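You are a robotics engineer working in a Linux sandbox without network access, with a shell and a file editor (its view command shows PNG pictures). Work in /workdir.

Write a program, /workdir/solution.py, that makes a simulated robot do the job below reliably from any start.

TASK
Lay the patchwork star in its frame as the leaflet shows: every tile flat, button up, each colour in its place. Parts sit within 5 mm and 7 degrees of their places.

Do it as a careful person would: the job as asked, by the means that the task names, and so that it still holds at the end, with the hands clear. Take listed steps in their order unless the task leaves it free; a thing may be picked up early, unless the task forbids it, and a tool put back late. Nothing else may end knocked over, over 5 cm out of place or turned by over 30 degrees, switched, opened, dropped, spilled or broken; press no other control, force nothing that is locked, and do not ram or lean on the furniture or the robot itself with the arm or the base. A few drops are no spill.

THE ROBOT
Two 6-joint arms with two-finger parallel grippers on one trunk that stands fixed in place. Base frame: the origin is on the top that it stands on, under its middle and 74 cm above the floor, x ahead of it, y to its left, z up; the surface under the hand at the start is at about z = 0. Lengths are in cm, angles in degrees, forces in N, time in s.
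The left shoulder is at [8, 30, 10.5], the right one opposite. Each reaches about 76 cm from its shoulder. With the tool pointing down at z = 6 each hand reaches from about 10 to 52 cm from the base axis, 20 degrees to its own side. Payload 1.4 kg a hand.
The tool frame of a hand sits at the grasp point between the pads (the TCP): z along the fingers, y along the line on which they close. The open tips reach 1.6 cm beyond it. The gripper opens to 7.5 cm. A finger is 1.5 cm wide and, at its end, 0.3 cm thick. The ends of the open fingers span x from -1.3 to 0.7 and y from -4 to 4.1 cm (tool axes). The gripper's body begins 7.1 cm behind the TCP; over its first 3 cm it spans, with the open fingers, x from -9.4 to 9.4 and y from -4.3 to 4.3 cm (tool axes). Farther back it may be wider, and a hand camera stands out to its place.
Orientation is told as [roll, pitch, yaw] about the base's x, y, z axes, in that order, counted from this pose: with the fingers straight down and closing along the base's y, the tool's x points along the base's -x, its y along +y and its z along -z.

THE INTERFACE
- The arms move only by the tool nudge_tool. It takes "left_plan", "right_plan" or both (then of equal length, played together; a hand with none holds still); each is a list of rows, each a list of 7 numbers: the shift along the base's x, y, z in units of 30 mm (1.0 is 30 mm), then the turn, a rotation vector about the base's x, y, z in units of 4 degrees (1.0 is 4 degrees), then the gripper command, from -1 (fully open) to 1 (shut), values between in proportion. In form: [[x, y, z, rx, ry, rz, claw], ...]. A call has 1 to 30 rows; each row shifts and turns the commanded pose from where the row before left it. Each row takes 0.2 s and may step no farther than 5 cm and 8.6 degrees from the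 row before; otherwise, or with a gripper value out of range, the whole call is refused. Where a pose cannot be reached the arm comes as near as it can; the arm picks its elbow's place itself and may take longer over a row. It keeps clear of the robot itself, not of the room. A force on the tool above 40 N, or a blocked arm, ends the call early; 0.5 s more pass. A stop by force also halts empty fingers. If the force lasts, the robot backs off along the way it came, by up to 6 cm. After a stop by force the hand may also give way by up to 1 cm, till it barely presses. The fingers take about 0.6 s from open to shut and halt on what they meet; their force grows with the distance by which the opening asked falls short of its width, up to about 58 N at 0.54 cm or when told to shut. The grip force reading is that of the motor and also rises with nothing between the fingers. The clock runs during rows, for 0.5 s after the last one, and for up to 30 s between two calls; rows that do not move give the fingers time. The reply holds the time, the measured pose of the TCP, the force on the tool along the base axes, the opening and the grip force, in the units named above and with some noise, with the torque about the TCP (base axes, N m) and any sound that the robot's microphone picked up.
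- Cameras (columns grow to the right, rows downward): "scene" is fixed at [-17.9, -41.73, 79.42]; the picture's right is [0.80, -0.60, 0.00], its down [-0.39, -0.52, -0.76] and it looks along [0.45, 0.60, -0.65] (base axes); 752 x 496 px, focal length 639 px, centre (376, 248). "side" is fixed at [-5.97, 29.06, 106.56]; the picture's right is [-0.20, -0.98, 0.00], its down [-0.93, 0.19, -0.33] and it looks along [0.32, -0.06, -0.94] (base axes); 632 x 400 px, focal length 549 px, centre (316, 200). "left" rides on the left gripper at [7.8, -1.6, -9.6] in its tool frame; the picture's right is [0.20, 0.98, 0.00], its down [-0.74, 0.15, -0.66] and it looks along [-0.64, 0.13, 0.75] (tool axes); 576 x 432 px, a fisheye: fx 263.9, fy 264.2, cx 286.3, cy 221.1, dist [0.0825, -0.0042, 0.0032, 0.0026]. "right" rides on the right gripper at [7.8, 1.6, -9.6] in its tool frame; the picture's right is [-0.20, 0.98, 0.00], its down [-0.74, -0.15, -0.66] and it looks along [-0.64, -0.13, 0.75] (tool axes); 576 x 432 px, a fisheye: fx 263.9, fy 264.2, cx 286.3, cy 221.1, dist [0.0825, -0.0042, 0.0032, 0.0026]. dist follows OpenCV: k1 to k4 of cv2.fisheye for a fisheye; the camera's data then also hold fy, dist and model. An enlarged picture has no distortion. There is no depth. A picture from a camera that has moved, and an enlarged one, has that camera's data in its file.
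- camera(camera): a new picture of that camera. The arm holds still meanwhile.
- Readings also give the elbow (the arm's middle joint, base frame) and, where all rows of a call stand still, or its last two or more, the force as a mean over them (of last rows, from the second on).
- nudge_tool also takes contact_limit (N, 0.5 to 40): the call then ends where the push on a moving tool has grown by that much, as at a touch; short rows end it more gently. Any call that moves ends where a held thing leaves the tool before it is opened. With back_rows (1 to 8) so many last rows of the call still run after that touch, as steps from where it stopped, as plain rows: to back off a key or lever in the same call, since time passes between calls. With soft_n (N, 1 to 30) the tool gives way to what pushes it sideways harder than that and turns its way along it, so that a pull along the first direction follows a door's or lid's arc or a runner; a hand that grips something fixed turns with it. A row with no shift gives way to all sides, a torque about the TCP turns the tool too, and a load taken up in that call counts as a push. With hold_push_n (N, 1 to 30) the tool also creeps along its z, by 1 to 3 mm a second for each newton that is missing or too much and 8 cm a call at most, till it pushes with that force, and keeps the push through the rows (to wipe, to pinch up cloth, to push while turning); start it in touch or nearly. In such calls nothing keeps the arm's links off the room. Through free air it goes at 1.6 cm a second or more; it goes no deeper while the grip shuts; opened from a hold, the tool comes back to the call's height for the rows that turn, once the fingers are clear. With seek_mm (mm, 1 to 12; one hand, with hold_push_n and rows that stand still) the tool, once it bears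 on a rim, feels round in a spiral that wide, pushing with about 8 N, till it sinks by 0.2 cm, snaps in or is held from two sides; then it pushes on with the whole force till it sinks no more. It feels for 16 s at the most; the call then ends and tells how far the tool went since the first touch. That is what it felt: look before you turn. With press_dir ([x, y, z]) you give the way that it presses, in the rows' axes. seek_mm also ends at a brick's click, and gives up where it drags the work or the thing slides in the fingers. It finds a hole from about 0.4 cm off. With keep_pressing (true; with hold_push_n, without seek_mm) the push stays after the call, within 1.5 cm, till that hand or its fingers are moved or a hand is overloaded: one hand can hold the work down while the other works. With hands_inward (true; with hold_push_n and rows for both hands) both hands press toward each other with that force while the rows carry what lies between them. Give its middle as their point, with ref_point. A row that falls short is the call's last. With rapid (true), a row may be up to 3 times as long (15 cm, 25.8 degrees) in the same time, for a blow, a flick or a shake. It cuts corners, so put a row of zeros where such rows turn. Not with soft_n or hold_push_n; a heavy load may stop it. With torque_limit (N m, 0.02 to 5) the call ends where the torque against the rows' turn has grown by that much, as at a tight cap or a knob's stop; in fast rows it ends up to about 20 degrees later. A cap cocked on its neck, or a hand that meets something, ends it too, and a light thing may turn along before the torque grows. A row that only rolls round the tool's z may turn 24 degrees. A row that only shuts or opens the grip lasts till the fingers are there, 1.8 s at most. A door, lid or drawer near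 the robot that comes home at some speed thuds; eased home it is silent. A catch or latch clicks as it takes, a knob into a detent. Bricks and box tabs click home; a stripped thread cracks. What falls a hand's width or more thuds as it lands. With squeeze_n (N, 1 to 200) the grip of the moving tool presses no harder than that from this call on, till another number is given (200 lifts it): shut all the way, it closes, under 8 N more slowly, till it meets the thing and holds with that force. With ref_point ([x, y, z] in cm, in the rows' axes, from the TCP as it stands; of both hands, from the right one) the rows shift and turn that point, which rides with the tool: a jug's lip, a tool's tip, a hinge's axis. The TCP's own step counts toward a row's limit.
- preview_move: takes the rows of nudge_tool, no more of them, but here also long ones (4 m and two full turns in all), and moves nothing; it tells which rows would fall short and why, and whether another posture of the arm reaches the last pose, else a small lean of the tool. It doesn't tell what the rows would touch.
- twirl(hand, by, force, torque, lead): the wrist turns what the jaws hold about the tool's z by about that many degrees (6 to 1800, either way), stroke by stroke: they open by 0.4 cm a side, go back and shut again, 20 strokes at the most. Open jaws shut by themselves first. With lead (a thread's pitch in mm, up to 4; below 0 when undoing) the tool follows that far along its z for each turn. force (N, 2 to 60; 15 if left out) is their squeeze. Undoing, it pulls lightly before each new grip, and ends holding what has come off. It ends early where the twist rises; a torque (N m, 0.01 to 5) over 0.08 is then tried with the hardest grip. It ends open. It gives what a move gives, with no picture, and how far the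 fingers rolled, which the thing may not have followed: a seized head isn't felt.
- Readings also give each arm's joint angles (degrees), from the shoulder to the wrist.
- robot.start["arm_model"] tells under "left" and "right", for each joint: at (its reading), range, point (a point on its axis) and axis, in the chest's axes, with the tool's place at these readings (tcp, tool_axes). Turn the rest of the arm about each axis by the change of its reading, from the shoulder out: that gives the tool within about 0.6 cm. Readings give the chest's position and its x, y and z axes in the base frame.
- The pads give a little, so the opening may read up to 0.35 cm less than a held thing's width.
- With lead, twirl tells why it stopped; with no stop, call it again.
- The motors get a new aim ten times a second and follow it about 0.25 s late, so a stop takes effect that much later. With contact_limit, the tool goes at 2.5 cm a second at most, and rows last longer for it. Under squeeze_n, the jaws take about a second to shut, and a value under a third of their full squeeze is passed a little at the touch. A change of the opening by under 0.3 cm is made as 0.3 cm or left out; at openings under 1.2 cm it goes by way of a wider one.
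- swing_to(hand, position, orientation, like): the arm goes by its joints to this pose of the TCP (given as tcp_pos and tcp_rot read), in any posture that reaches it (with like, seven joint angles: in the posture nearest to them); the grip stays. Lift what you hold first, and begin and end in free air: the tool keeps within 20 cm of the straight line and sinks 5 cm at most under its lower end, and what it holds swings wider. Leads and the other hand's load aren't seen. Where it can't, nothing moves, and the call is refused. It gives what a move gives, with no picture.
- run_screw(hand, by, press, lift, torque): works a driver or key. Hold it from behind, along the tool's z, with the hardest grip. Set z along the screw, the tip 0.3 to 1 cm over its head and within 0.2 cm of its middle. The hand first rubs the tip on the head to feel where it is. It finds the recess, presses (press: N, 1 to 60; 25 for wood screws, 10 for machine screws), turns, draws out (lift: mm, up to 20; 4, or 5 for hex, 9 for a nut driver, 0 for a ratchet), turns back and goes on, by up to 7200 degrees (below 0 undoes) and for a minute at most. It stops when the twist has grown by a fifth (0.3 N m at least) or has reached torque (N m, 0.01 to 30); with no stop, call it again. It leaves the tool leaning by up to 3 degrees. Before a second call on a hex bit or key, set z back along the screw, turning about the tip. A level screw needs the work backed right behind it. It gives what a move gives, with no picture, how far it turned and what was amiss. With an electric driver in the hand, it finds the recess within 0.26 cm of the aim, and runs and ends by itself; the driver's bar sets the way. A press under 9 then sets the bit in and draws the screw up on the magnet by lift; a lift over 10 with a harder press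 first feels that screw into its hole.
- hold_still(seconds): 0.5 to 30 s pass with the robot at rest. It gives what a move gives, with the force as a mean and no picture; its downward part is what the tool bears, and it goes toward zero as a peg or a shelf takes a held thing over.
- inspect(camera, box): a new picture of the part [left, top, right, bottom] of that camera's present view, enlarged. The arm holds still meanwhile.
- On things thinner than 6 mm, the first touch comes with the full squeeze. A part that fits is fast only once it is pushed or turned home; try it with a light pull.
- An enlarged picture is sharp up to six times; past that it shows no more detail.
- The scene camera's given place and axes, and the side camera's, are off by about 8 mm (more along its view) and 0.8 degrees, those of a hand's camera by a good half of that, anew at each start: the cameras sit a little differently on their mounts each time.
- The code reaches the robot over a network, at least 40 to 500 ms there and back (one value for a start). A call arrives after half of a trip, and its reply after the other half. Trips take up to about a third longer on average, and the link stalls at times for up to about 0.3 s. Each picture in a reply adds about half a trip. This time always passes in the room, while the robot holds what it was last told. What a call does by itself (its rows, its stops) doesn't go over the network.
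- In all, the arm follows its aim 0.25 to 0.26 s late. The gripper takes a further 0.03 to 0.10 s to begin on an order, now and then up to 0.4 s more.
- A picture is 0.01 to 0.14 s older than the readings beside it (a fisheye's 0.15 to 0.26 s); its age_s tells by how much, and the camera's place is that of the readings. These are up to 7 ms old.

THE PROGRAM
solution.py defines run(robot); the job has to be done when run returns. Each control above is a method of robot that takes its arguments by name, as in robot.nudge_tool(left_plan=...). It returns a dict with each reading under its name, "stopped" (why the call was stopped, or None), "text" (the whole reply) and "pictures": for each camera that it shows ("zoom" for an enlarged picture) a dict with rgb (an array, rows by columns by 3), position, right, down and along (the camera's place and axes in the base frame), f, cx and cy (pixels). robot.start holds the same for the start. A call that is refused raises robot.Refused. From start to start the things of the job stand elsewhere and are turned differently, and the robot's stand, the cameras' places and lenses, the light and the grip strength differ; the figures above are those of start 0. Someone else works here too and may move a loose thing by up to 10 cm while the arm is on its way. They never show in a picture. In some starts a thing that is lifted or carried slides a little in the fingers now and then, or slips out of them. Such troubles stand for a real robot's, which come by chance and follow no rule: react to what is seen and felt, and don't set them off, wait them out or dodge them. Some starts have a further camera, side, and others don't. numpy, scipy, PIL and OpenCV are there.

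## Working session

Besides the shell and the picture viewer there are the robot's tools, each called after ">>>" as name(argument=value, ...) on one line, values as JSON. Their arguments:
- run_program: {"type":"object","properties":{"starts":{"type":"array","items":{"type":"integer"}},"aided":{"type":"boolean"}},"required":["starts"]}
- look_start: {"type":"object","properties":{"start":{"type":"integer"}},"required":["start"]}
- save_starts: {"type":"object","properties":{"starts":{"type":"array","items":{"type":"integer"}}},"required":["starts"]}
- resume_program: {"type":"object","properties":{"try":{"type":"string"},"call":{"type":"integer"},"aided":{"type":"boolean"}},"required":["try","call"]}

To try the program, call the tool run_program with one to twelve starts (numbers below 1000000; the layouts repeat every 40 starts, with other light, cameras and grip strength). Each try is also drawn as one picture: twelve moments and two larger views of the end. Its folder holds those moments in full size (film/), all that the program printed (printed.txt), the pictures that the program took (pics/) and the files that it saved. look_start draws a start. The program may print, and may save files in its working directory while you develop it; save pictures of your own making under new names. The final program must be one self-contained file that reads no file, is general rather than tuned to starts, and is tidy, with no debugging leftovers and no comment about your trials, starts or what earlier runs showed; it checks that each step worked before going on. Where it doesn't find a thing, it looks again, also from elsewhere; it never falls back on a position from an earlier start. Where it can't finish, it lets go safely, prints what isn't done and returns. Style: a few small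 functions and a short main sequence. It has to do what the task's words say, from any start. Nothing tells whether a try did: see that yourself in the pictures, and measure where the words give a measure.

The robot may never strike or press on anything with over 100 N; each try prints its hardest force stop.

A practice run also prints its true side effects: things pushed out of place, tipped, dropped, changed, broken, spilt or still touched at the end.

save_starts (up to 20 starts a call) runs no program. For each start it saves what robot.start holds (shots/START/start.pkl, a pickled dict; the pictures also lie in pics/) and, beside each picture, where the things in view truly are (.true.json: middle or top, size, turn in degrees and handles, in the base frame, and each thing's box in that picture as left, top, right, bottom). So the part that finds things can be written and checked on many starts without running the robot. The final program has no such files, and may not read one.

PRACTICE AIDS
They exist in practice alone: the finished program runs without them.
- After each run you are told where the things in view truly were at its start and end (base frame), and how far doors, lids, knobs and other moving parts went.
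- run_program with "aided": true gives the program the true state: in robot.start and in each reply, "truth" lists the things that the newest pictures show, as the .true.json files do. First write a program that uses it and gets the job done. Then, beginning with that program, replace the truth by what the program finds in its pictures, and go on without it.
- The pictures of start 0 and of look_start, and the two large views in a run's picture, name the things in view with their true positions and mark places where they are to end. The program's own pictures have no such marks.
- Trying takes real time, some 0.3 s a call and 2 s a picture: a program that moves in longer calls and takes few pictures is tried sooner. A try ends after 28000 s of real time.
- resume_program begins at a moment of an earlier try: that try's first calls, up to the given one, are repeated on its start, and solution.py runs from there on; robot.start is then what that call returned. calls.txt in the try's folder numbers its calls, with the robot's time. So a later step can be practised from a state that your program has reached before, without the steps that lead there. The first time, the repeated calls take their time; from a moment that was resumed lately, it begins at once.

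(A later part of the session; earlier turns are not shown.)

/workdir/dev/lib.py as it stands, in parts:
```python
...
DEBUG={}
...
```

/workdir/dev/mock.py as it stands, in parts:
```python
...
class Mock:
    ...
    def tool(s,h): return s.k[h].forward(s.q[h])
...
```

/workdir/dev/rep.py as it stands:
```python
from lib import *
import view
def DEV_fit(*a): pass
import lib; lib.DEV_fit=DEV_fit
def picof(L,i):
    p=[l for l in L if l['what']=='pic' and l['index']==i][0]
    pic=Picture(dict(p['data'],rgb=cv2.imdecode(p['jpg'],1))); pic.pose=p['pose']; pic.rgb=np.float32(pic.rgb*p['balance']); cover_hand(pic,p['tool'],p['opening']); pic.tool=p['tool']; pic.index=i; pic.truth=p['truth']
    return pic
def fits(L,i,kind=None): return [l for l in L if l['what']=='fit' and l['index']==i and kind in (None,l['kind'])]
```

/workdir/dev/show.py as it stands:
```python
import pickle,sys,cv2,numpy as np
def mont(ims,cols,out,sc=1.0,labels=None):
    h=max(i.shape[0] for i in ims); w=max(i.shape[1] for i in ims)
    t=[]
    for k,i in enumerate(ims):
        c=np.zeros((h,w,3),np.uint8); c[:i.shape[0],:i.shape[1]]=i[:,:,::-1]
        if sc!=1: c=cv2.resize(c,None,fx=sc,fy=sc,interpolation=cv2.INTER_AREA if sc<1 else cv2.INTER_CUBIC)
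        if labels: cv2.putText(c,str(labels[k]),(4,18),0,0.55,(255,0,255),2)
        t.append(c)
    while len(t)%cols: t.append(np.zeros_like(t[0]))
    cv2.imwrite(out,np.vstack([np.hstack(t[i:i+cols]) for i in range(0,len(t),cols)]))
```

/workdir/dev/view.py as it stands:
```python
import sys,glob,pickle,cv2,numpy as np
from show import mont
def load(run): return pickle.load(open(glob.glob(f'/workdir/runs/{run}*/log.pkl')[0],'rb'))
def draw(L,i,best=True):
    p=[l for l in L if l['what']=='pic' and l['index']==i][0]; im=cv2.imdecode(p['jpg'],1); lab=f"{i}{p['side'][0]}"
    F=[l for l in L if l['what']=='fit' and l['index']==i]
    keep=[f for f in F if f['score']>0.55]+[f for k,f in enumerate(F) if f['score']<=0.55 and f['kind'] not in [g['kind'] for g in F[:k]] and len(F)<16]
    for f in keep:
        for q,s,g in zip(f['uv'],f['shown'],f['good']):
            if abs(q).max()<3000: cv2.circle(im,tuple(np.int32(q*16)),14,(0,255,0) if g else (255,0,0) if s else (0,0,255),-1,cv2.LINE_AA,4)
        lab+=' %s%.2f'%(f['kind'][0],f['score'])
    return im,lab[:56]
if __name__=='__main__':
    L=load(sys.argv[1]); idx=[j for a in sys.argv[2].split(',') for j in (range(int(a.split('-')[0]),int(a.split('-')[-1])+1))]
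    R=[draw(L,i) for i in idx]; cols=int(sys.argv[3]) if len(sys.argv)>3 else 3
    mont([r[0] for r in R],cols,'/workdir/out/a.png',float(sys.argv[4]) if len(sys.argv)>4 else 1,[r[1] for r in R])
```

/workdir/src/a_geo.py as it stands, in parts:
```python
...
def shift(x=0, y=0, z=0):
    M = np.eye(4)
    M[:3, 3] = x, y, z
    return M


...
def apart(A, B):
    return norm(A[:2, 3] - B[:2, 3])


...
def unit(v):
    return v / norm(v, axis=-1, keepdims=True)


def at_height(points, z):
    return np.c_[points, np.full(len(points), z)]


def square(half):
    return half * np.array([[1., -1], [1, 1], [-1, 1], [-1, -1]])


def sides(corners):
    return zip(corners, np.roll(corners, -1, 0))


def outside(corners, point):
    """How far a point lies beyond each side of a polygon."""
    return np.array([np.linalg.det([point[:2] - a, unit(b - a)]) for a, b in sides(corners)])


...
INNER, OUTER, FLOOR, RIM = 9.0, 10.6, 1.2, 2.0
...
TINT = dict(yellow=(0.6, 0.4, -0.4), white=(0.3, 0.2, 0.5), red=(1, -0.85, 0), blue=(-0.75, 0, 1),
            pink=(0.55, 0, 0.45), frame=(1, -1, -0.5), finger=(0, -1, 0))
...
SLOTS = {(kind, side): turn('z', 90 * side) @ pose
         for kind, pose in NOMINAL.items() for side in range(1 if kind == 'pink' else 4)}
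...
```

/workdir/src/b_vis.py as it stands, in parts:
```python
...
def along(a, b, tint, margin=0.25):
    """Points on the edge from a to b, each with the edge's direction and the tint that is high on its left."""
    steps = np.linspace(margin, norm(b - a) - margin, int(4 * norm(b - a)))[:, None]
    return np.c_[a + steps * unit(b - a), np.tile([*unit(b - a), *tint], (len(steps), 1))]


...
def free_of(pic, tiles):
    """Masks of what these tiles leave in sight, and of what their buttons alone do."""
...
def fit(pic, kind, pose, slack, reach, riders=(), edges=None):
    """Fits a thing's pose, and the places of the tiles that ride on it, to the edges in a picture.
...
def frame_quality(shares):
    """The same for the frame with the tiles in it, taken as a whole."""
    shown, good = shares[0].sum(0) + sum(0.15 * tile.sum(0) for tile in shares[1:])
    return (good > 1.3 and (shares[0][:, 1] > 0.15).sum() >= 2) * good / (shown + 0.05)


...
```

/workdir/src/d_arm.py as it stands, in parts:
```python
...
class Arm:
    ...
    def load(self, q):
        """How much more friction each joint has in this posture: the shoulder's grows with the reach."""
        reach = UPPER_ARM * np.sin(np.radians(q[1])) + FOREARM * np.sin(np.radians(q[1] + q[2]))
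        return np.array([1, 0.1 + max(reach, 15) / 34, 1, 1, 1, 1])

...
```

>>> run_program(starts=[22,6,0,7,29,15], aided=true)

```text
start 22: the program ran to its end; ended at 839 s after 561 calls; force stops 0; side effects: none; picture: runs/012_start22/film.png
truly, at the start (base frame, cm): patchwork frame middle [29.6, -6.2, 1.0], turned -96.0 degrees; pink centre tile middle [43.0, 20.0, 1.7], turned -87.0 degrees; red point tile middle [24.7, -26.4, 1.7], turned -177.0 degrees; red point tile middle [31.9, -41.6, 1.7], turned -94.0 degrees; red point tile middle [39.1, -34.0, 1.7], turned 2.0 degrees; red point tile middle [46.3, -26.4, 1.7], turned 88.0 degrees; blue point tile middle [24.7, -34.0, 1.7], turned -87.0 degrees; blue point tile middle [31.9, -26.4, 1.7], turned -4.0 degrees; blue point tile middle [39.1, -41.6, 1.7], turned 92.0 degrees; blue point tile middle [46.3, -34.0, 1.7], turned 178.0 degrees; white triangle tile middle [23.1, 35.3, 1.2], turned 169.0 degrees; white triangle tile middle [28.7, 12.7, 1.7], turned 2.0 degrees; white triangle tile middle [32.5, 26.0, 1.7], turned -88.0 degrees; white triangle tile middle [11.3, 14.3, 1.2], turned 155.0 degrees; yellow corner tile middle [14.9, -30.2, 1.2], turned 67.0 degrees; yellow corner tile middle [31.9, -34.0, 1.7], turned -94.0 degrees
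truly, at the end (base frame, cm): patchwork frame middle [29.6, -6.2, 1.0], turned -96.0 degrees; pink centre tile middle [43.0, 20.0, 1.7], turned -87.0 degrees; red point tile middle [24.7, -26.4, 1.7], turned -177.0 degrees; red point tile middle [31.9, -41.6, 1.7], turned -94.0 degrees; red point tile middle [39.1, -34.0, 1.7], turned 2.0 degrees; red point tile middle [46.3, -26.4, 1.7], turned 88.0 degrees; blue point tile middle [24.6, -34.0, 1.7], turned -87.0 degrees; blue point tile middle [31.9, -26.4, 1.7], turned -4.0 degrees; blue point tile middle [39.1, -41.6, 1.7], turned 92.0 degrees; blue point tile middle [46.3, -34.0, 1.7], turned 178.0 degrees; white triangle tile middle [30.1, 0.5, 2.4], turned 175.0 degrees; white triangle tile middle [38.5, 12.3, 1.7], turned -1.0 degrees; white triangle tile middle [22.8, -5.6, 2.4], turned -96.0 degrees; white triangle tile middle [11.3, 14.3, 1.2], turned 155.0 degrees; yellow corner tile middle [22.1, -12.3, 2.4], turned 174.0 degrees; yellow corner tile middle [23.5, 1.2, 2.4], turned -6.0 degrees
[66 p17 t125] TROUBLE the frame is not to be seen
[184 p43 t329] TROUBLE the frame is not to be seen
[256 p64 t449] TROUBLE the frame is not to be seen
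[295 p72 t504] TROUBLE the frame is not to be seen
[474 p117 t702] TROUBLE the right arm was held up (None)
[558 p138 t830] TROUBLE the white tile is no longer where it lay
Not done: the white tile is no longer where it lay. Still open: ['white', 'white', 'red', 'red', 'red', 'red', 'blue', 'blue', 'blue', 'blue', 'pink']
real 1362 cpu 87 sim 838.7 {'preview_move': (118, 104), 'nudge_tool': (305, 933), 'camera': (71, 128), 'inspect': (66, 109), 'swing_to': (1, 1)} from 03:06:31

start 6: the program ran to its end; ended at 355 s after 197 calls; force stops 0; side effects: none; picture: runs/012_start6/film.png
truly, at the start (base frame, cm): patchwork frame middle [24.9, -1.3, 1.0], turned -89.0 degrees; pink centre tile middle [38.0, 25.0, 1.7], turned -87.0 degrees; red point tile middle [19.7, -21.4, 1.7], turned -177.0 degrees; red point tile middle [26.9, -36.6, 1.7], turned -94.0 degrees; red point tile middle [34.1, -29.0, 1.7], turned 2.0 degrees; red point tile middle [41.3, -21.4, 1.7], turned 88.0 degrees; blue point tile middle [19.7, -29.0, 1.7], turned -87.0 degrees; blue point tile middle [26.9, -21.4, 1.7], turned -4.0 degrees; blue point tile middle [34.1, -36.6, 1.7], turned 92.0 degrees; blue point tile middle [41.3, -29.0, 1.7], turned 178.0 degrees; white triangle tile middle [20.0, 31.0, 1.7], turned -87.0 degrees; white triangle tile middle [4.3, 16.1, 1.2], turned 80.0 degrees; white triangle tile middle [27.5, 31.0, 1.7], turned -88.0 degrees; white triangle tile middle [24.0, 20.4, 1.7], turned -1.0 degrees; yellow corner tile middle [19.7, -36.6, 1.7], turned -87.0 degrees; yellow corner tile middle [26.9, -29.0, 1.7], turned -94.0 degrees
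truly, at the end (base frame, cm): patchwork frame middle [24.9, -1.3, 1.0], turned -89.0 degrees; pink centre tile middle [38.0, 25.0, 1.7], turned -87.0 degrees; red point tile middle [19.7, -21.4, 1.7], turned -177.0 degrees; red point tile middle [26.9, -36.6, 1.7], turned -94.0 degrees; red point tile middle [34.1, -29.0, 1.7], turned 2.0 degrees; red point tile middle [41.3, -21.4, 1.7], turned 88.0 degrees; blue point tile middle [19.7, -29.0, 1.7], turned -87.0 degrees; blue point tile middle [26.9, -21.4, 1.7], turned -4.0 degrees; blue point tile middle [34.1, -36.6, 1.7], turned 92.0 degrees; blue point tile middle [41.3, -29.0, 1.7], turned 178.0 degrees; white triangle tile middle [20.0, 31.0, 1.7], turned -87.0 degrees; white triangle tile middle [4.3, 16.1, 1.2], turned 80.0 degrees; white triangle tile middle [27.5, 31.0, 1.7], turned -88.0 degrees; white triangle tile middle [24.0, 20.4, 1.7], turned -1.0 degrees; yellow corner tile middle [19.7, -36.6, 1.7], turned -87.0 degrees; yellow corner tile middle [26.9, -29.0, 1.7], turned -94.0 degrees
[41 p11 t87] TROUBLE the frame is not to be seen
[67 p16 t131] TROUBLE the frame is not to be seen
[96 p22 t179] TROUBLE the frame is not to be seen
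[130 p29 t235] TROUBLE the frame is not to be seen
[158 p34 t283] TROUBLE the frame is not to be seen
[183 p38 t327] TROUBLE the frame is not to be seen
Not done: the frame is not to be seen. Still open: ['yellow', 'yellow', 'yellow', 'yellow', 'white', 'white', 'white', 'white', 'red', 'red', 'red', 'red', 'blue', 'blue', 'blue', 'blue', 'pink']
real 519 cpu 21 sim 354.7 {'preview_move': (34, 32), 'nudge_tool': (126, 400), 'camera': (17, 30), 'inspect': (20, 35)} from 03:06:53

start 0: the program ran to its end; ended at 1223 s after 824 calls; force stops 1, the hardest at 40 N; side effects: none; picture: runs/012_start0/film.png
truly, at the start (base frame, cm): patchwork frame middle [28.8, 23.3, 1.0], turned -177.0 degrees; pink centre tile middle [43.0, 50.0, 1.7], turned -87.0 degrees; red point tile middle [24.7, 3.6, 1.7], turned -177.0 degrees; red point tile middle [31.9, -11.6, 1.7], turned -94.0 degrees; red point tile middle [39.1, -4.0, 1.7], turned 2.0 degrees; red point tile middle [46.3, 3.6, 1.7], turned 88.0 degrees; blue point tile middle [24.7, -4.0, 1.7], turned -87.0 degrees; blue point tile middle [31.9, 3.6, 1.7], turned -4.0 degrees; blue point tile middle [39.1, -11.6, 1.7], turned 92.0 degrees; blue point tile middle [46.3, -4.0, 1.7], turned 178.0 degrees; white triangle tile middle [12.0, 56.2, 1.2], turned -19.0 degrees; white triangle tile middle [11.9, 41.4, 1.2], turned 179.0 degrees; white triangle tile middle [32.5, 56.0, 1.7], turned -88.0 degrees; white triangle tile middle [32.5, 44.0, 1.7], turned -92.0 degrees; yellow corner tile middle [24.7, -11.6, 1.7], turned -87.0 degrees; yellow corner tile middle [31.9, -4.0, 1.7], turned -94.0 degrees
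truly, at the end (base frame, cm): patchwork frame middle [28.9, 23.3, 1.0], turned -177.0 degrees; pink centre tile middle [43.0, 50.0, 1.7], turned -87.0 degrees; red point tile middle [35.5, 26.0, 2.4], turned -87.0 degrees; red point tile middle [26.3, 29.9, 2.4], turned 3.0 degrees; red point tile middle [22.2, 20.6, 2.4], turned 94.0 degrees; red point tile middle [31.6, 16.7, 2.4], turned -177.0 degrees; blue point tile middle [35.6, 21.5, 2.4], turned 3.0 degrees; blue point tile middle [30.9, 30.1, 2.4], turned 93.0 degrees; blue point tile middle [22.2, 25.2, 2.4], turned -176.0 degrees; blue point tile middle [46.4, -4.2, 1.7], turned 177.0 degrees; white triangle tile middle [22.1, 22.9, 2.4], turned -87.0 degrees; white triangle tile middle [29.4, 16.6, 2.4], turned 3.0 degrees; white triangle tile middle [35.7, 23.6, 2.4], turned 93.0 degrees; white triangle tile middle [28.4, 30.1, 2.4], turned -177.0 degrees; yellow corner tile middle [35.3, 30.5, 2.4], turned -87.0 degrees; yellow corner tile middle [21.8, 29.6, 2.4], turned 4.0 degrees
[35 p11 t52] TROUBLE the frame is not to be seen
[76 p20 t108] TROUBLE the frame is not to be seen
[213 p58 t304] TROUBLE the frame is not to be seen
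[345 p94 t508] TROUBLE the left arm was held up (stopped in row 30 (left hand): the arm was blocked (arm near the robot's body); the commanded pose is now the measured one)
[712 p179 t1022] TROUBLE the right arm was held up (None)
[812 p197 t1196] TROUBLE the right arm was held up (stopped in row 11 (right hand): the force on the tool passed its limit at 40 N (the readings are from after the stop); the commanded pose is now the measured one)
Not done: the right arm was held up (stopped in row 11 (right hand): the force on the tool passed its limit at 40 N (the readings are from after the stop); the commanded pose is now the measured one). Still open: ['blue', 'pink']
real 2017 cpu 68 sim 1223.2 {'preview_move': (146, 100), 'nudge_tool': (479, 1487), 'camera': (97, 182), 'inspect': (99, 177), 'swing_to': (3, 5)} from 03:07:09

start 7: the program ran to its end; ended at 396 s after 283 calls; force stops 0; side effects: none; picture: runs/012_start7/film.png
truly, at the start (base frame, cm): patchwork frame middle [28.2, 28.6, 1.0], turned -97.0 degrees; pink centre tile middle [38.0, 55.0, 1.7], turned -87.0 degrees; red point tile middle [19.7, 8.6, 1.7], turned -177.0 degrees; red point tile middle [26.9, -6.6, 1.7], turned -94.0 degrees; red point tile middle [34.1, 1.0, 1.7], turned 2.0 degrees; red point tile middle [41.3, 8.6, 1.7], turned 88.0 degrees; blue point tile middle [19.7, 1.0, 1.7], turned -87.0 degrees; blue point tile middle [26.9, 8.6, 1.7], turned -4.0 degrees; blue point tile middle [34.1, -6.6, 1.7], turned 92.0 degrees; blue point tile middle [41.3, 1.0, 1.7], turned 178.0 degrees; white triangle tile middle [6.5, 55.3, 1.2], turned -149.0 degrees; white triangle tile middle [8.8, 46.9, 1.2], turned 173.0 degrees; white triangle tile middle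 [23.1, 61.1, 1.7], turned 170.0 degrees; white triangle tile middle [24.1, 50.6, 1.7], turned 137.0 degrees; yellow corner tile middle [2.4, 10.1, 1.2], turned -21.0 degrees; yellow corner tile middle [26.9, 1.0, 1.7], turned -94.0 degrees
truly, at the end (base frame, cm): patchwork frame middle [28.0, 28.4, 1.0], turned -97.0 degrees; pink centre tile middle [38.0, 55.0, 1.7], turned -87.0 degrees; red point tile middle [19.7, 8.6, 1.7], turned -177.0 degrees; red point tile middle [26.9, -6.6, 1.7], turned -94.0 degrees; red point tile middle [34.1, 1.0, 1.7], turned 2.0 degrees; red point tile middle [41.3, 8.6, 1.7], turned 88.0 degrees; blue point tile middle [19.7, 1.0, 1.7], turned -87.0 degrees; blue point tile middle [26.9, 8.6, 1.7], turned -4.0 degrees; blue point tile middle [34.1, -6.6, 1.7], turned 92.0 degrees; blue point tile middle [41.3, 1.0, 1.7], turned 178.0 degrees; white triangle tile middle [6.5, 55.3, 1.2], turned -149.0 degrees; white triangle tile middle [8.8, 46.9, 1.2], turned 173.0 degrees; white triangle tile middle [23.1, 61.1, 1.7], turned 170.0 degrees; white triangle tile middle [24.1, 50.6, 1.7], turned 137.0 degrees; yellow corner tile middle [2.4, 10.1, 1.2], turned -21.0 degrees; yellow corner tile middle [20.5, 22.5, 2.4], turned -7.0 degrees
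[41 p13 t67] TROUBLE the frame is not to be seen
[117 p37 t160] TROUBLE the frame is not to be seen
[154 p45 t210] TROUBLE the frame is not to be seen
[193 p53 t264] TROUBLE the frame is not to be seen
[231 p61 t316] TROUBLE the frame is not to be seen
[268 p68 t368] TROUBLE the frame is not to be seen
Not done: the frame is not to be seen. Still open: ['yellow', 'yellow', 'yellow', 'white', 'white', 'white', 'white', 'red', 'red', 'red', 'red', 'blue', 'blue', 'blue', 'blue', 'pink']
real 643 cpu 25 sim 396.1 {'preview_move': (34, 24), 'nudge_tool': (182, 483), 'camera': (29, 46), 'inspect': (38, 63)} from 03:06:31

start 29: the program ran to its end; ended at 342 s after 184 calls; force stops 0; side effects: none; picture: runs/012_start29/film.png
truly, at the start (base frame, cm): patchwork frame middle [27.1, -16.9, 1.0], turned 82.0 degrees; pink centre tile middle [43.0, 10.0, 1.7], turned -87.0 degrees; red point tile middle [24.7, -36.4, 1.7], turned -177.0 degrees; red point tile middle [31.9, -51.6, 1.7], turned -94.0 degrees; red point tile middle [39.1, -44.0, 1.7], turned 2.0 degrees; red point tile middle [46.3, -36.4, 1.7], turned 88.0 degrees; blue point tile middle [24.7, -44.0, 1.7], turned -87.0 degrees; blue point tile middle [31.9, -36.4, 1.7], turned -4.0 degrees; blue point tile middle [39.1, -51.6, 1.7], turned 92.0 degrees; blue point tile middle [46.3, -44.0, 1.7], turned 178.0 degrees; white triangle tile middle [7.9, 9.6, 1.2], turned -158.0 degrees; white triangle tile middle [25.0, 4.0, 1.7], turned -94.0 degrees; white triangle tile middle [33.7, 17.4, 1.7], turned -104.0 degrees; white triangle tile middle [36.4, 0.7, 1.7], turned -174.0 degrees; yellow corner tile middle [24.7, -51.6, 1.7], turned -87.0 degrees; yellow corner tile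 middle [31.9, -44.0, 1.7], turned -94.0 degrees
truly, at the end (base frame, cm): patchwork frame middle [27.1, -16.9, 1.0], turned 82.0 degrees; pink centre tile middle [43.0, 10.0, 1.7], turned -87.0 degrees; red point tile middle [24.7, -36.4, 1.7], turned -177.0 degrees; red point tile middle [31.9, -51.6, 1.7], turned -94.0 degrees; red point tile middle [39.1, -44.0, 1.7], turned 2.0 degrees; red point tile middle [46.3, -36.4, 1.7], turned 88.0 degrees; blue point tile middle [24.7, -44.0, 1.7], turned -87.0 degrees; blue point tile middle [31.9, -36.4, 1.7], turned -4.0 degrees; blue point tile middle [39.1, -51.6, 1.7], turned 92.0 degrees; blue point tile middle [46.3, -44.0, 1.7], turned 178.0 degrees; white triangle tile middle [7.9, 9.6, 1.2], turned -158.0 degrees; white triangle tile middle [25.0, 4.0, 1.7], turned -94.0 degrees; white triangle tile middle [33.7, 17.4, 1.7], turned -104.0 degrees; white triangle tile middle [36.4, 0.7, 1.7], turned -174.0 degrees; yellow corner tile middle [24.5, -51.8, 1.7], turned -88.0 degrees; yellow corner tile middle [32.2, -44.0, 1.7], turned -93.0 degrees
[56 p14 t116] TROUBLE the frame is not to be seen
[72 p15 t146] TROUBLE the yellow tile is no longer where it lay
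[103 p23 t198] TROUBLE the frame is not to be seen
[120 p24 t231] TROUBLE the yellow tile is no longer where it lay
[136 p28 t256] TROUBLE the frame is not to be seen
[169 p35 t312] TROUBLE the frame is not to be seen
Not done: the frame is not to be seen. Still open: ['yellow', 'yellow', 'yellow', 'yellow', 'white', 'white', 'white', 'white', 'red', 'red', 'red', 'red', 'blue', 'blue', 'blue', 'blue', 'pink']
real 498 cpu 22 sim 342.2 {'preview_move': (36, 35), 'nudge_tool': (114, 372), 'camera': (17, 36), 'inspect': (17, 33)} from 03:06:27

start 15: the program ran to its end; ended at 1219 s after 694 calls; force stops 0; side effects: none; picture: runs/012_start15/film.png
truly, at the start (base frame, cm): patchwork frame middle [31.7, 3.3, 1.0], turned -87.0 degrees; pink centre tile middle [43.0, 30.0, 1.7], turned -87.0 degrees; red point tile middle [24.7, -16.4, 1.7], turned -177.0 degrees; red point tile middle [31.9, -31.6, 1.7], turned -94.0 degrees; red point tile middle [39.1, -24.0, 1.7], turned 2.0 degrees; red point tile middle [46.3, -16.4, 1.7], turned 88.0 degrees; blue point tile middle [24.7, -24.0, 1.7], turned -87.0 degrees; blue point tile middle [31.9, -16.4, 1.7], turned -4.0 degrees; blue point tile middle [39.1, -31.6, 1.7], turned 92.0 degrees; blue point tile middle [46.3, -24.0, 1.7], turned 178.0 degrees; white triangle tile middle [15.9, 34.5, 1.2], turned -65.0 degrees; white triangle tile middle [28.1, 25.1, 1.7], turned 117.0 degrees; white triangle tile middle [32.5, 36.0, 1.7], turned -88.0 degrees; white triangle tile middle [14.2, 20.6, 1.2], turned -70.0 degrees; yellow corner tile middle [9.4, -12.4, 1.2], turned 31.0 degrees; yellow corner tile middle [31.9, -24.0, 1.7], turned -94.0 degrees
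truly, at the end (base frame, cm): patchwork frame middle [31.7, 3.3, 1.0], turned -87.0 degrees; pink centre tile middle [31.6, 3.3, 2.4], turned -87.0 degrees; red point tile middle [34.2, -3.4, 2.4], turned -177.0 degrees; red point tile middle [38.4, 6.0, 2.4], turned -87.0 degrees; red point tile middle [29.0, 10.0, 2.4], turned 3.0 degrees; red point tile middle [25.0, 0.6, 2.4], turned 93.0 degrees; blue point tile middle [29.6, -3.7, 2.4], turned -88.0 degrees; blue point tile middle [38.5, 1.3, 2.4], turned 2.0 degrees; blue point tile middle [33.7, 10.2, 2.4], turned 93.0 degrees; blue point tile middle [24.8, 5.3, 2.4], turned -178.0 degrees; white triangle tile middle [38.5, 3.6, 2.4], turned 93.0 degrees; white triangle tile middle [32.0, -3.5, 2.4], turned 3.0 degrees; white triangle tile middle [31.3, 10.1, 2.4], turned -177.0 degrees; white triangle tile middle [24.9, 2.8, 2.4], turned -87.0 degrees; yellow corner tile middle [38.2, 10.4, 2.4], turned 93.0 degrees; yellow corner tile middle [38.8, -3.2, 2.4], turned -87.0 degrees
[191 p52 t354] TROUBLE the frame is not to be seen
real 1960 cpu 81 sim 1218.5 {'preview_move': (114, 116), 'nudge_tool': (394, 1358), 'camera': (97, 219), 'inspect': (89, 185)} from 03:06:31
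```

```bash
cd /workdir/dev; ls ../runs; python view.py 012_start6 10,11,16,22,29,34 3 0.85
```

```text
002_start1
004_start0
005_start0
005_start8
006_start0
006_start6
007_start0
008_start6
009_start0
009_start6
010_start0
010_start1
010_start6
010_start8
011_start0
011_start1
011_start6
011_start8
012_start0
012_start15
012_start22
012_start29
012_start6
012_start7
mock
```

View /workdir/out/a.png

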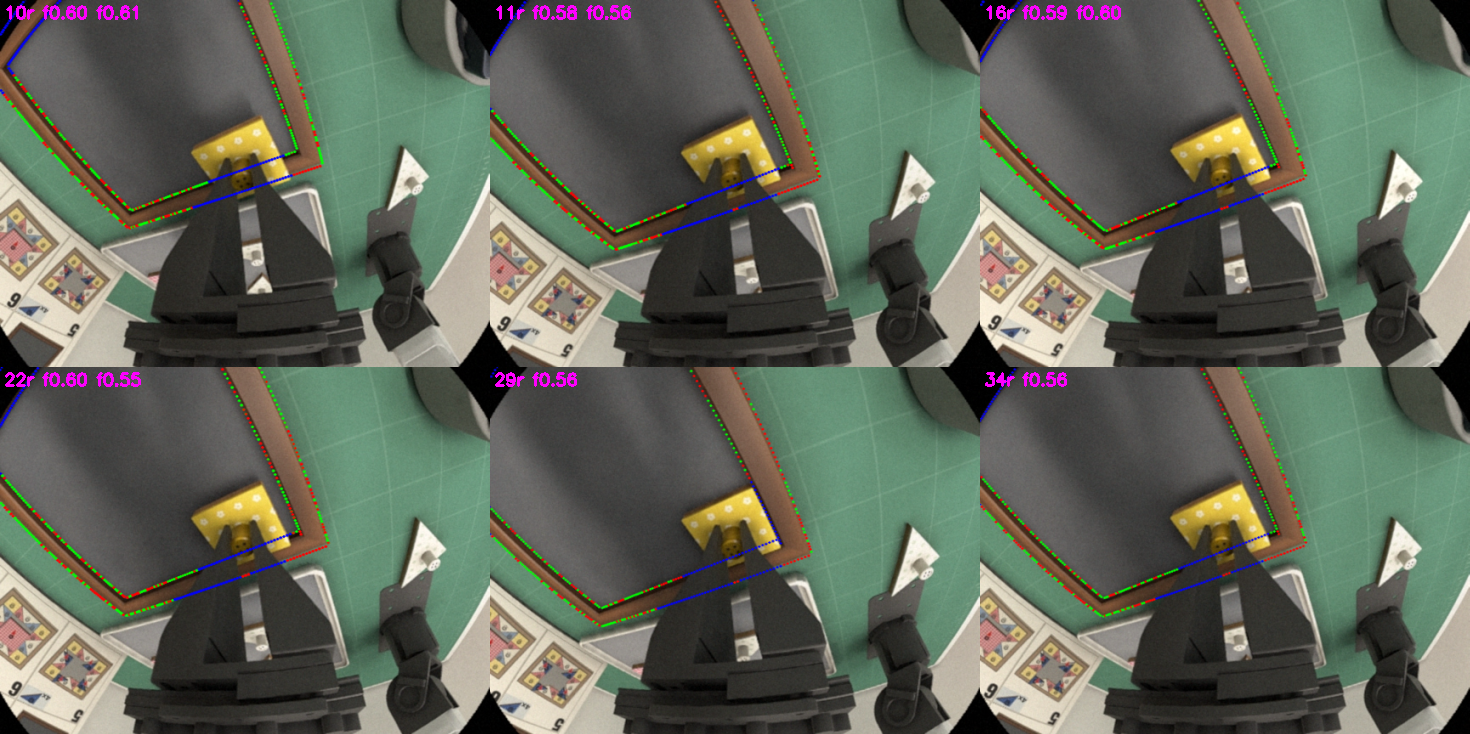

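```bash
cd /workdir/dev; cat lib.py | head -30; cat > w1.py <<'EOF'
from rep import *
import lib
cases=[]
for run in ('012_start6','012_start7','012_start29','012_start22','012_start0'):
    L=view.load(run); n=0; seen=set()
    for l in L:
        if l['what']=='fit' and l['kind']=='frame' and not l['riders'] and l['score']>.45 and l['index'] not in seen and n<9:
            seen.add(l['index']); n+=1; p=picof(L,l['index'])
            H=[f for f in L if f['what']=='fit' and f['kind']=='yellow' and f['index']<l['index'] and f['score']>.5]
            if [q for q in L if q['what']=='pic' and q['index']==l['index']][0]['opening']<2 and H:
                t=[q for q in L if q['what']=='pic' and q['index']==H[-1]['index']][0]['tool']
                p.clear=free_of(p,[('yellow',p.tool@inv(t)@H[-1]['pose'])])[0]
            cases.append((run,l['index'],p,l['pose']))
print(len(cases))
for fl,outer,inner in [(1.2,10.6,9),(1.3,10.6,9),(1.4,10.6,9),(1.5,10.6,9),(1.6,10.6,9),(1.4,10.55,9),(1.4,10.65,9),(1.4,10.6,9.05),(1.4,10.6,8.95),(1.2,10.6,9.1)]:
    lib.FLOOR=fl; lib.OUTER=outer; lib.INNER=inner; S=[];B=[]
    for run,i,p,M in cases:
        f=fit(p,'frame',M,(1,1,.8,2,2,4),.3); S.append(frame_quality(f.shares)); B.append(lib.DEBUG['bias'])
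    print(fl,outer,inner,np.round(np.percentile(S,[0,10,50,90]),2),np.round(np.mean(B),2))
EOF
timeout 500 python w1.py; python - <<'EOF'
from rep import *
L=view.load('012_start6'); p=picof(L,11)
a=cv2.resize(np.uint8(np.clip(p.rgb[150:310,90:250]*1.4,0,255)),None,fx=4,fy=4,interpolation=cv2.INTER_CUBIC); b=cv2.resize(np.uint8(np.clip(p.rgb[70:230,250:410]*1.4,0,255)),None,fx=4,fy=4,interpolation=cv2.INTER_CUBIC)
cv2.imwrite('../out/a.png',np.hstack([a,b])[...,::-1])
EOF
```

```text
import sys,glob,pickle,json,time
DEBUG={}
for f in sorted(glob.glob('/workdir/src/[a-y]_*.py')): exec(compile(open(f).read(),f,'exec'))
from show import mont
np.set_printoptions(suppress=True,linewidth=220,precision=2)
def overlay(pic,sc=1,im=None):
    d=DEBUG
    if im is None:
        im=np.uint8(np.clip(pic.rgb*(0.6+0.4*pic.clear[...,None]),0,255)); im=cv2.resize(im,None,fx=sc,fy=sc,interpolation=cv2.INTER_CUBIC)
    for p,q,s,g in zip(d['uv'],d['seen'].uv,d['seen'].shown,d['good']):
        if abs(p).max()>3000: continue
        cv2.circle(im,tuple(np.int32(((p+0.5)*sc-0.5)*16)),16,(0,255,0) if g else (255,0,0) if s else (0,0,255),-1,cv2.LINE_AA,4)
    return im
def truth(s):
    th={}
    for f in glob.glob(f'/workdir/shots/{s}/pics/*.true.json'):
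        for t in json.load(open(f))['things']: th[tuple(t['centre'])]=t
    return list(th.values())
DOWN4=np.diag([-1.,1,-1,1])
def toolof(d,side):
    r=d[side+'_tcp_rot']; return shift(*d[side+'_tcp_pos'])@turn('z',r[2])@turn('y',r[1])@turn('x',r[0])@DOWN4
def mountof(data,d,side):
    p=Picture(data); p.pose=inv(toolof(d,side))@p.pose; p.rgb=60*np.log(np.clip(p.rgb,20,140))
    r=fit(p,'finger',np.eye(4),[.5,.5,.5,.4,.4,.4],1.2,edges=finger_edges(d[side+'_gripper_width']))
    return inv(r.pose)@p.pose
def prep(data,d,side,mount):
    p=Picture(data); t=toolof(d,side); p.pose=t@mount; cover_hand(p,t,d[side+'_gripper_width']); return p
43
1.2 10.6 9 [0.48 0.57 0.63 0.76] -0.72
1.3 10.6 9 [0.66 0.72 0.8  0.91] -0.37
1.4 10.6 9 [0.69 0.81 0.9  0.96] -0.01
1.5 10.6 9 [0.52 0.7  0.82 0.92] 0.33
1.6 10.6 9 [0.   0.56 0.7  0.84] 0.62
1.4 10.55 9 [0.69 0.77 0.9  0.93] 0.2
1.4 10.65 9 [0.67 0.78 0.85 0.89] -0.21
1.4 10.6 9.05 [0.64 0.77 0.88 0.93] 0.25
1.4 10.6 8.95 [0.64 0.74 0.82 0.88] -0.26
1.2 10.6 9.1 [0.66 0.71 0.85 0.91] -0.23
```

View /workdir/out/a.png

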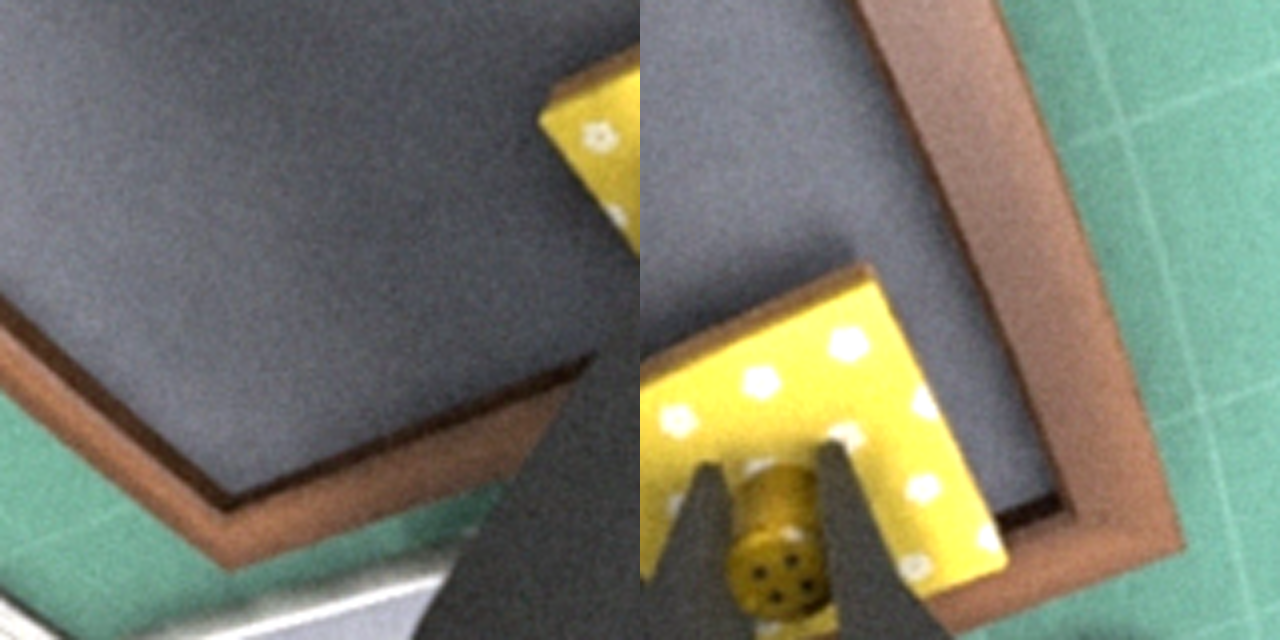

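```bash
cd /workdir/dev; grep -h seat ../runs/012_start15/log.txt ../runs/012_start0/log.txt | cut -c1-120; cat > w2.py <<'EOF'
from rep import *
import lib
cases=[]
for run in ('012_start15','012_start0'):
    L=view.load(run); seen=set()
    for l in L:
        if l['what']=='fit' and l['kind']=='frame' and 4<=len(l['riders'])<=12 and l['score']>.6 and l['index'] not in seen:
            seen.add(l['index']); op=[q for q in L if q['what']=='pic' and q['index']==l['index']][0]['opening']
            if op<2: continue
            R=[]
            for M in l['riders']:
                s=min(SLOTS,key=lambda s:apart(SLOTS[s],M)); R.append((s[0],SLOTS[s]))
            cases.append((run,l['index'],picof(L,l['index']),l['pose'],R))
print(len(cases))
old=lib.outline
def make(ro,ri,rim,foot):
    def outline(pic,kind,pose,nb):
        if kind!='frame': return old(pic,kind,pose,nb)
        eye=(inv(pose)@pic.pose)[:3,3]; E=[]
        for half,sg,rho in ((OUTER,1,ro),(INNER,-1,ri)):
            for k,d in enumerate(outside(square(half)[::sg],eye)):
                if d>0.5 and sg>0: continue
                if d>0 and sg<0: h,z=half,foot
                else: n=unit(np.array([eye[2]-rim,-d])); h,z=half-sg*rho*(1-n[0]),rim-rho*(1-n[1])
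                E.append(along(*at_height(list(sides(square(h)[::sg]))[k],z),TINT['frame']))
        return E
    return outline
for ro,ri,rim,foot,dz in eval(sys.argv[1]):
    lib.outline=make(ro,ri,rim,foot); S=[];B=[];O=[];Mi=[];T=[]
    for run,i,p,M,R in cases:
        R2=[(k,shift(z=dz)@P) for k,P in R]
        f=fit(p,'frame',M,(1,1,.8,2,2,4),.4,R2); D=lib.DEBUG
        S.append(f.shares[0][:,1].sum()/f.shares[0][:,0].sum()); B.append(D['bias']); w=D['seen'].shown&D['seen'].found; Mi.append(np.minimum(D['miss'][w]**2,2).mean())
        for (k,P),Q,sh in zip(R2,f.riders,f.shares[1:]):
            if k=='yellow' and sh[:,1].sum()>2: e=(inv(P)@Q)[:2,3]; O.append(e); T.append((Q-P)[:2,3]@unit(((inv(f.pose)@p.pose)-P)[:2,3]))
    print((ro,ri,rim,foot,dz),'score %.3f bias %.2f miss %.3f'%(np.mean(S),np.mean(B),np.mean(Mi)),'yellow mean',np.mean(O,0),'sd',np.std(O,0),'toward eye %.3f'%np.mean(T))
EOF
timeout 550 python w2.py "[(0,0,1.8,1.2,-.1),(0,0,1.8,1.2,0),(0,0,1.8,1.2,.1),(0,0,1.8,1.2,-.2),(.3,.3,2,1.2,0),(.3,0,2,1.2,0),(.2,.2,2,1.2,0),(.4,.1,2,1.2,0),(.2,.2,2,1.3,0),(0,0,2,1.2,0)]"
```

```text
[47 p13 t95] seat ('yellow', 0) [ 0.01  0.05 -0.01  0.98 -0.27  0.19] -0.04 True
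[79 p21 t152] seat ('yellow', 3) [ 0.05  0.25  0.17 -0.23 -0.6   0.34] -0.21 True
[105 p29 t195] seat ('yellow', 2) [-0.06 -0.08 -0.02  0.93  1.14 -0.19] 0.10 True
[109 p32 t198] seat ('yellow', 2) [ 0.05 -0.11  0.06 -0.55  0.71  0.45] 0.04 True
[136 p40 t242] seat ('yellow', 1) [ 0.06 -0.03  0.07  1.05  0.13  0.04] -0.03 True
[294 p69 t534] seat ('white', 0) [-0.07  0.08  0.09  0.76  2.38 -0.71] -0.08 True
[324 p77 t584] seat ('white', 1) [-0.02 -0.41 -0.11  0.08 -0.22  1.55] 0.41 True
[327 p79 t588] seat ('white', 1) [-0.1  -0.19 -0.08 -0.8  -0.08  0.34] 0.19 True
[330 p81 t591] seat ('white', 1) [-0.08 -0.22 -0.09 -0.96 -0.09  0.4 ] 0.22 True
[361 p89 t643] seat ('white', 2) [-0.12 -0.18  0.03 -0.17 -0.19  1.64] 0.18 True
[364 p91 t646] seat ('white', 2) [-0.08  0.13  0.01  0.17 -0.12  0.25] -0.13 True
[396 p100 t710] seat ('white', 3) [ 0.09 -0.2  -0.09 -0.34 -0.1   0.18] 0.20 True
[399 p102 t713] seat ('white', 3) [ 0.19 -0.05 -0.14 -0.23  0.23 -0.54] 0.05 True
[432 p110 t772] seat ('red', 2) [-0.04  0.04 -0.04  0.07  0.61  0.17] -0.06 True
[465 p120 t825] seat ('red', 1) [ 0.04 -0.06 -0.16 -0.11 -0.7  -0.12] 0.07 True
[469 p123 t828] seat ('red', 1) [-0.04  0.01 -0.13 -0.25 -0.7  -0.27] -0.03 True
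[498 p132 t877] seat ('red', 0) [-0.18  0.19  0.2   0.2   0.28  0.17] -0.25 True
[527 p142 t927] seat ('red', 3) [-0.12  0.22  0.2   1.03 -1.04 -0.06] -0.25 True
[558 p150 t980] seat ('blue', 3) [ 0.21  0.06  0.11 -0.5   0.09  0.01] -0.17 True
[588 p158 t1031] seat ('blue', 1) [ 0.17 -0.    0.3   0.03  1.38 -0.82] -0.15 True
[616 p166 t1080] seat ('blue', 2) [-0.25 -0.11  0.01  0.57  0.17  0.43] 0.18 True
[619 p168 t1084] seat ('blue', 2) [ 0.13 -0.11  0.01  0.39  0.04  0.11] -0.16 True
[651 p177 t1138] seat ('blue', 0) [ 0.01 -0.08  0.34  0.41  0.16  0.11] -0.04 True
[685 p185 t1200] seat ('pink', 0) [-0.05  0.07  0.15 -0.25  0.45 -0.13] -0.00 True
[73 p18 t106] seat ('yellow', 3) [-0.36  0.14 -0.02 -1.63 -0.25  0.47] 0.15 True
[114 p27 t162] seat ('yellow', 3) [-0.4  -0.12 -0.01 -1.63 -0.12  0.5 ] 0.36 True
[117 p29 t165] seat ('yellow', 3) [-0.25 -0.13  0.04 -0.54  0.79  0.16] 0.27 True
[120 p31 t168] seat ('yellow', 3) [-0.22 -0.11  0.04 -0.6   0.73  0.15] 0.24 True
[151 p39 t213] seat ('yellow', 1) [ 0.18 -0.18 -0.02 -0.23 -0.06  0.28] -0.00 True
[180 p47 t257] seat ('yellow', 0) [ 0.17 -0.1  -0.01  0.34  1.44  0.16] -0.05 True
[254 p66 t368] seat ('yellow', 2) [-0.31  0.08 -0.09 -0.92  0.11  0.11] 0.16 True
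[257 p68 t371] seat ('yellow', 2) [ 0.08  0.05  0.05 -0.64 -0.   -0.34] -0.09 True
[297 p79 t445] seat ('white', 1) [ 0.03 -0.21  0.   -0.37  0.06  0.1 ] 0.21 True
[300 p81 t447] seat ('white', 1) [ 0.01 -0.15 -0.   -0.33 -0.15  0.22] 0.15 True
[303 p83 t450] seat ('white', 1) [ 0.02 -0.09  0.03 -0.64  0.1   0.15] 0.09 True
[333 p91 t493] seat ('white', 0) [ 0.03 -0.26 -0.05  0.74  1.08 -0.6 ] 0.26 True
[336 p93 t495] seat ('white', 0) [-0.04  0.    0.05 -0.66 -1.06  0.1 ] -0.00 True
[444 p105 t607] seat ('white', 2) [-0.17  0.1   0.02 -0.37  0.63  0.49] -0.10 True
[478 p113 t662] seat ('white', 3) [ 0.14  0.14  0.   -0.36 -0.14 -0.36] -0.14 True
[506 p121 t702] seat ('red', 3) [-0.12  0.16  0.08 -0.43 -0.15 -0.37] -0.19 True
[538 p129 t752] seat ('red', 2) [-0.14  0.14  0.07 -0.29 -0.29 -0.37] -0.18 True
[569 p137 t800] seat ('red', 0) [ 0.13  0.07  0.1  -0.39 -0.63 -0.32] -0.01 True
[597 p145 t843] seat ('red', 1) [-0.08  0.    0.07 -0.51  0.35  0.34] -0.04 True
[647 p159 t929] seat ('blue', 3) [ 0.02  0.2   0.02 -0.09  0.9   0.08] 0.07 True
[650 p161 t932] seat ('blue', 3) [ 0.04  0.18  0.01  0.34  0.28 -0.13] 0.04 True
[677 p170 t970] seat ('blue', 0) [ 0.06 -0.12  0.04 -0.28  0.31 -0.11] -0.11 True
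[783 p189 t1152] seat ('blue', 1) [-0.05  0.06  0.29 -0.58  1.41 -0.87] 0.07 True
[786 p191 t1155] seat ('blue', 1) [-0.02 -0.    0.33 -0.19  0.82  0.33] 0.02 True
18
(0, 0, 1.8, 1.2, -0.1) score 0.905 bias -0.07 miss 0.040 yellow mean [0.04 0.04] sd [0.06 0.07] toward eye -0.041
(0, 0, 1.8, 1.2, 0) score 0.886 bias -0.18 miss 0.039 yellow mean [-0.   -0.01] sd [0.06 0.07] toward eye 0.021
(0, 0, 1.8, 1.2, 0.1) score 0.859 bias -0.29 miss 0.048 yellow mean [-0.05 -0.05] sd [0.08 0.09] toward eye 0.082
(0, 0, 1.8, 1.2, -0.2) score 0.904 bias 0.04 miss 0.050 yellow mean [0.08 0.08] sd [0.07 0.08] toward eye -0.108
(0.3, 0.3, 2, 1.2, 0) score 0.880 bias -0.19 miss 0.036 yellow mean [-0. -0.] sd [0.06 0.07] toward eye 0.010
(0.3, 0, 2, 1.2, 0) score 0.880 bias -0.19 miss 0.037 yellow mean [-0.01 -0.  ] sd [0.06 0.07] toward eye 0.007
(0.2, 0.2, 2, 1.2, 0) score 0.888 bias -0.16 miss 0.041 yellow mean [0.02 0.02] sd [0.06 0.07] toward eye -0.024
(0.4, 0.1, 2, 1.2, 0) score 0.893 bias -0.21 miss 0.043 yellow mean [-0.03 -0.03] sd [0.06 0.07] toward eye 0.039
(0.2, 0.2, 2, 1.3, 0) score 0.909 bias -0.09 miss 0.039 yellow mean [0.03 0.03] sd [0.06 0.07] toward eye -0.034
(0, 0, 2, 1.2, 0) score 0.820 bias -0.04 miss 0.078 yellow mean [0.07 0.08] sd [0.07 0.08] toward eye -0.094
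```

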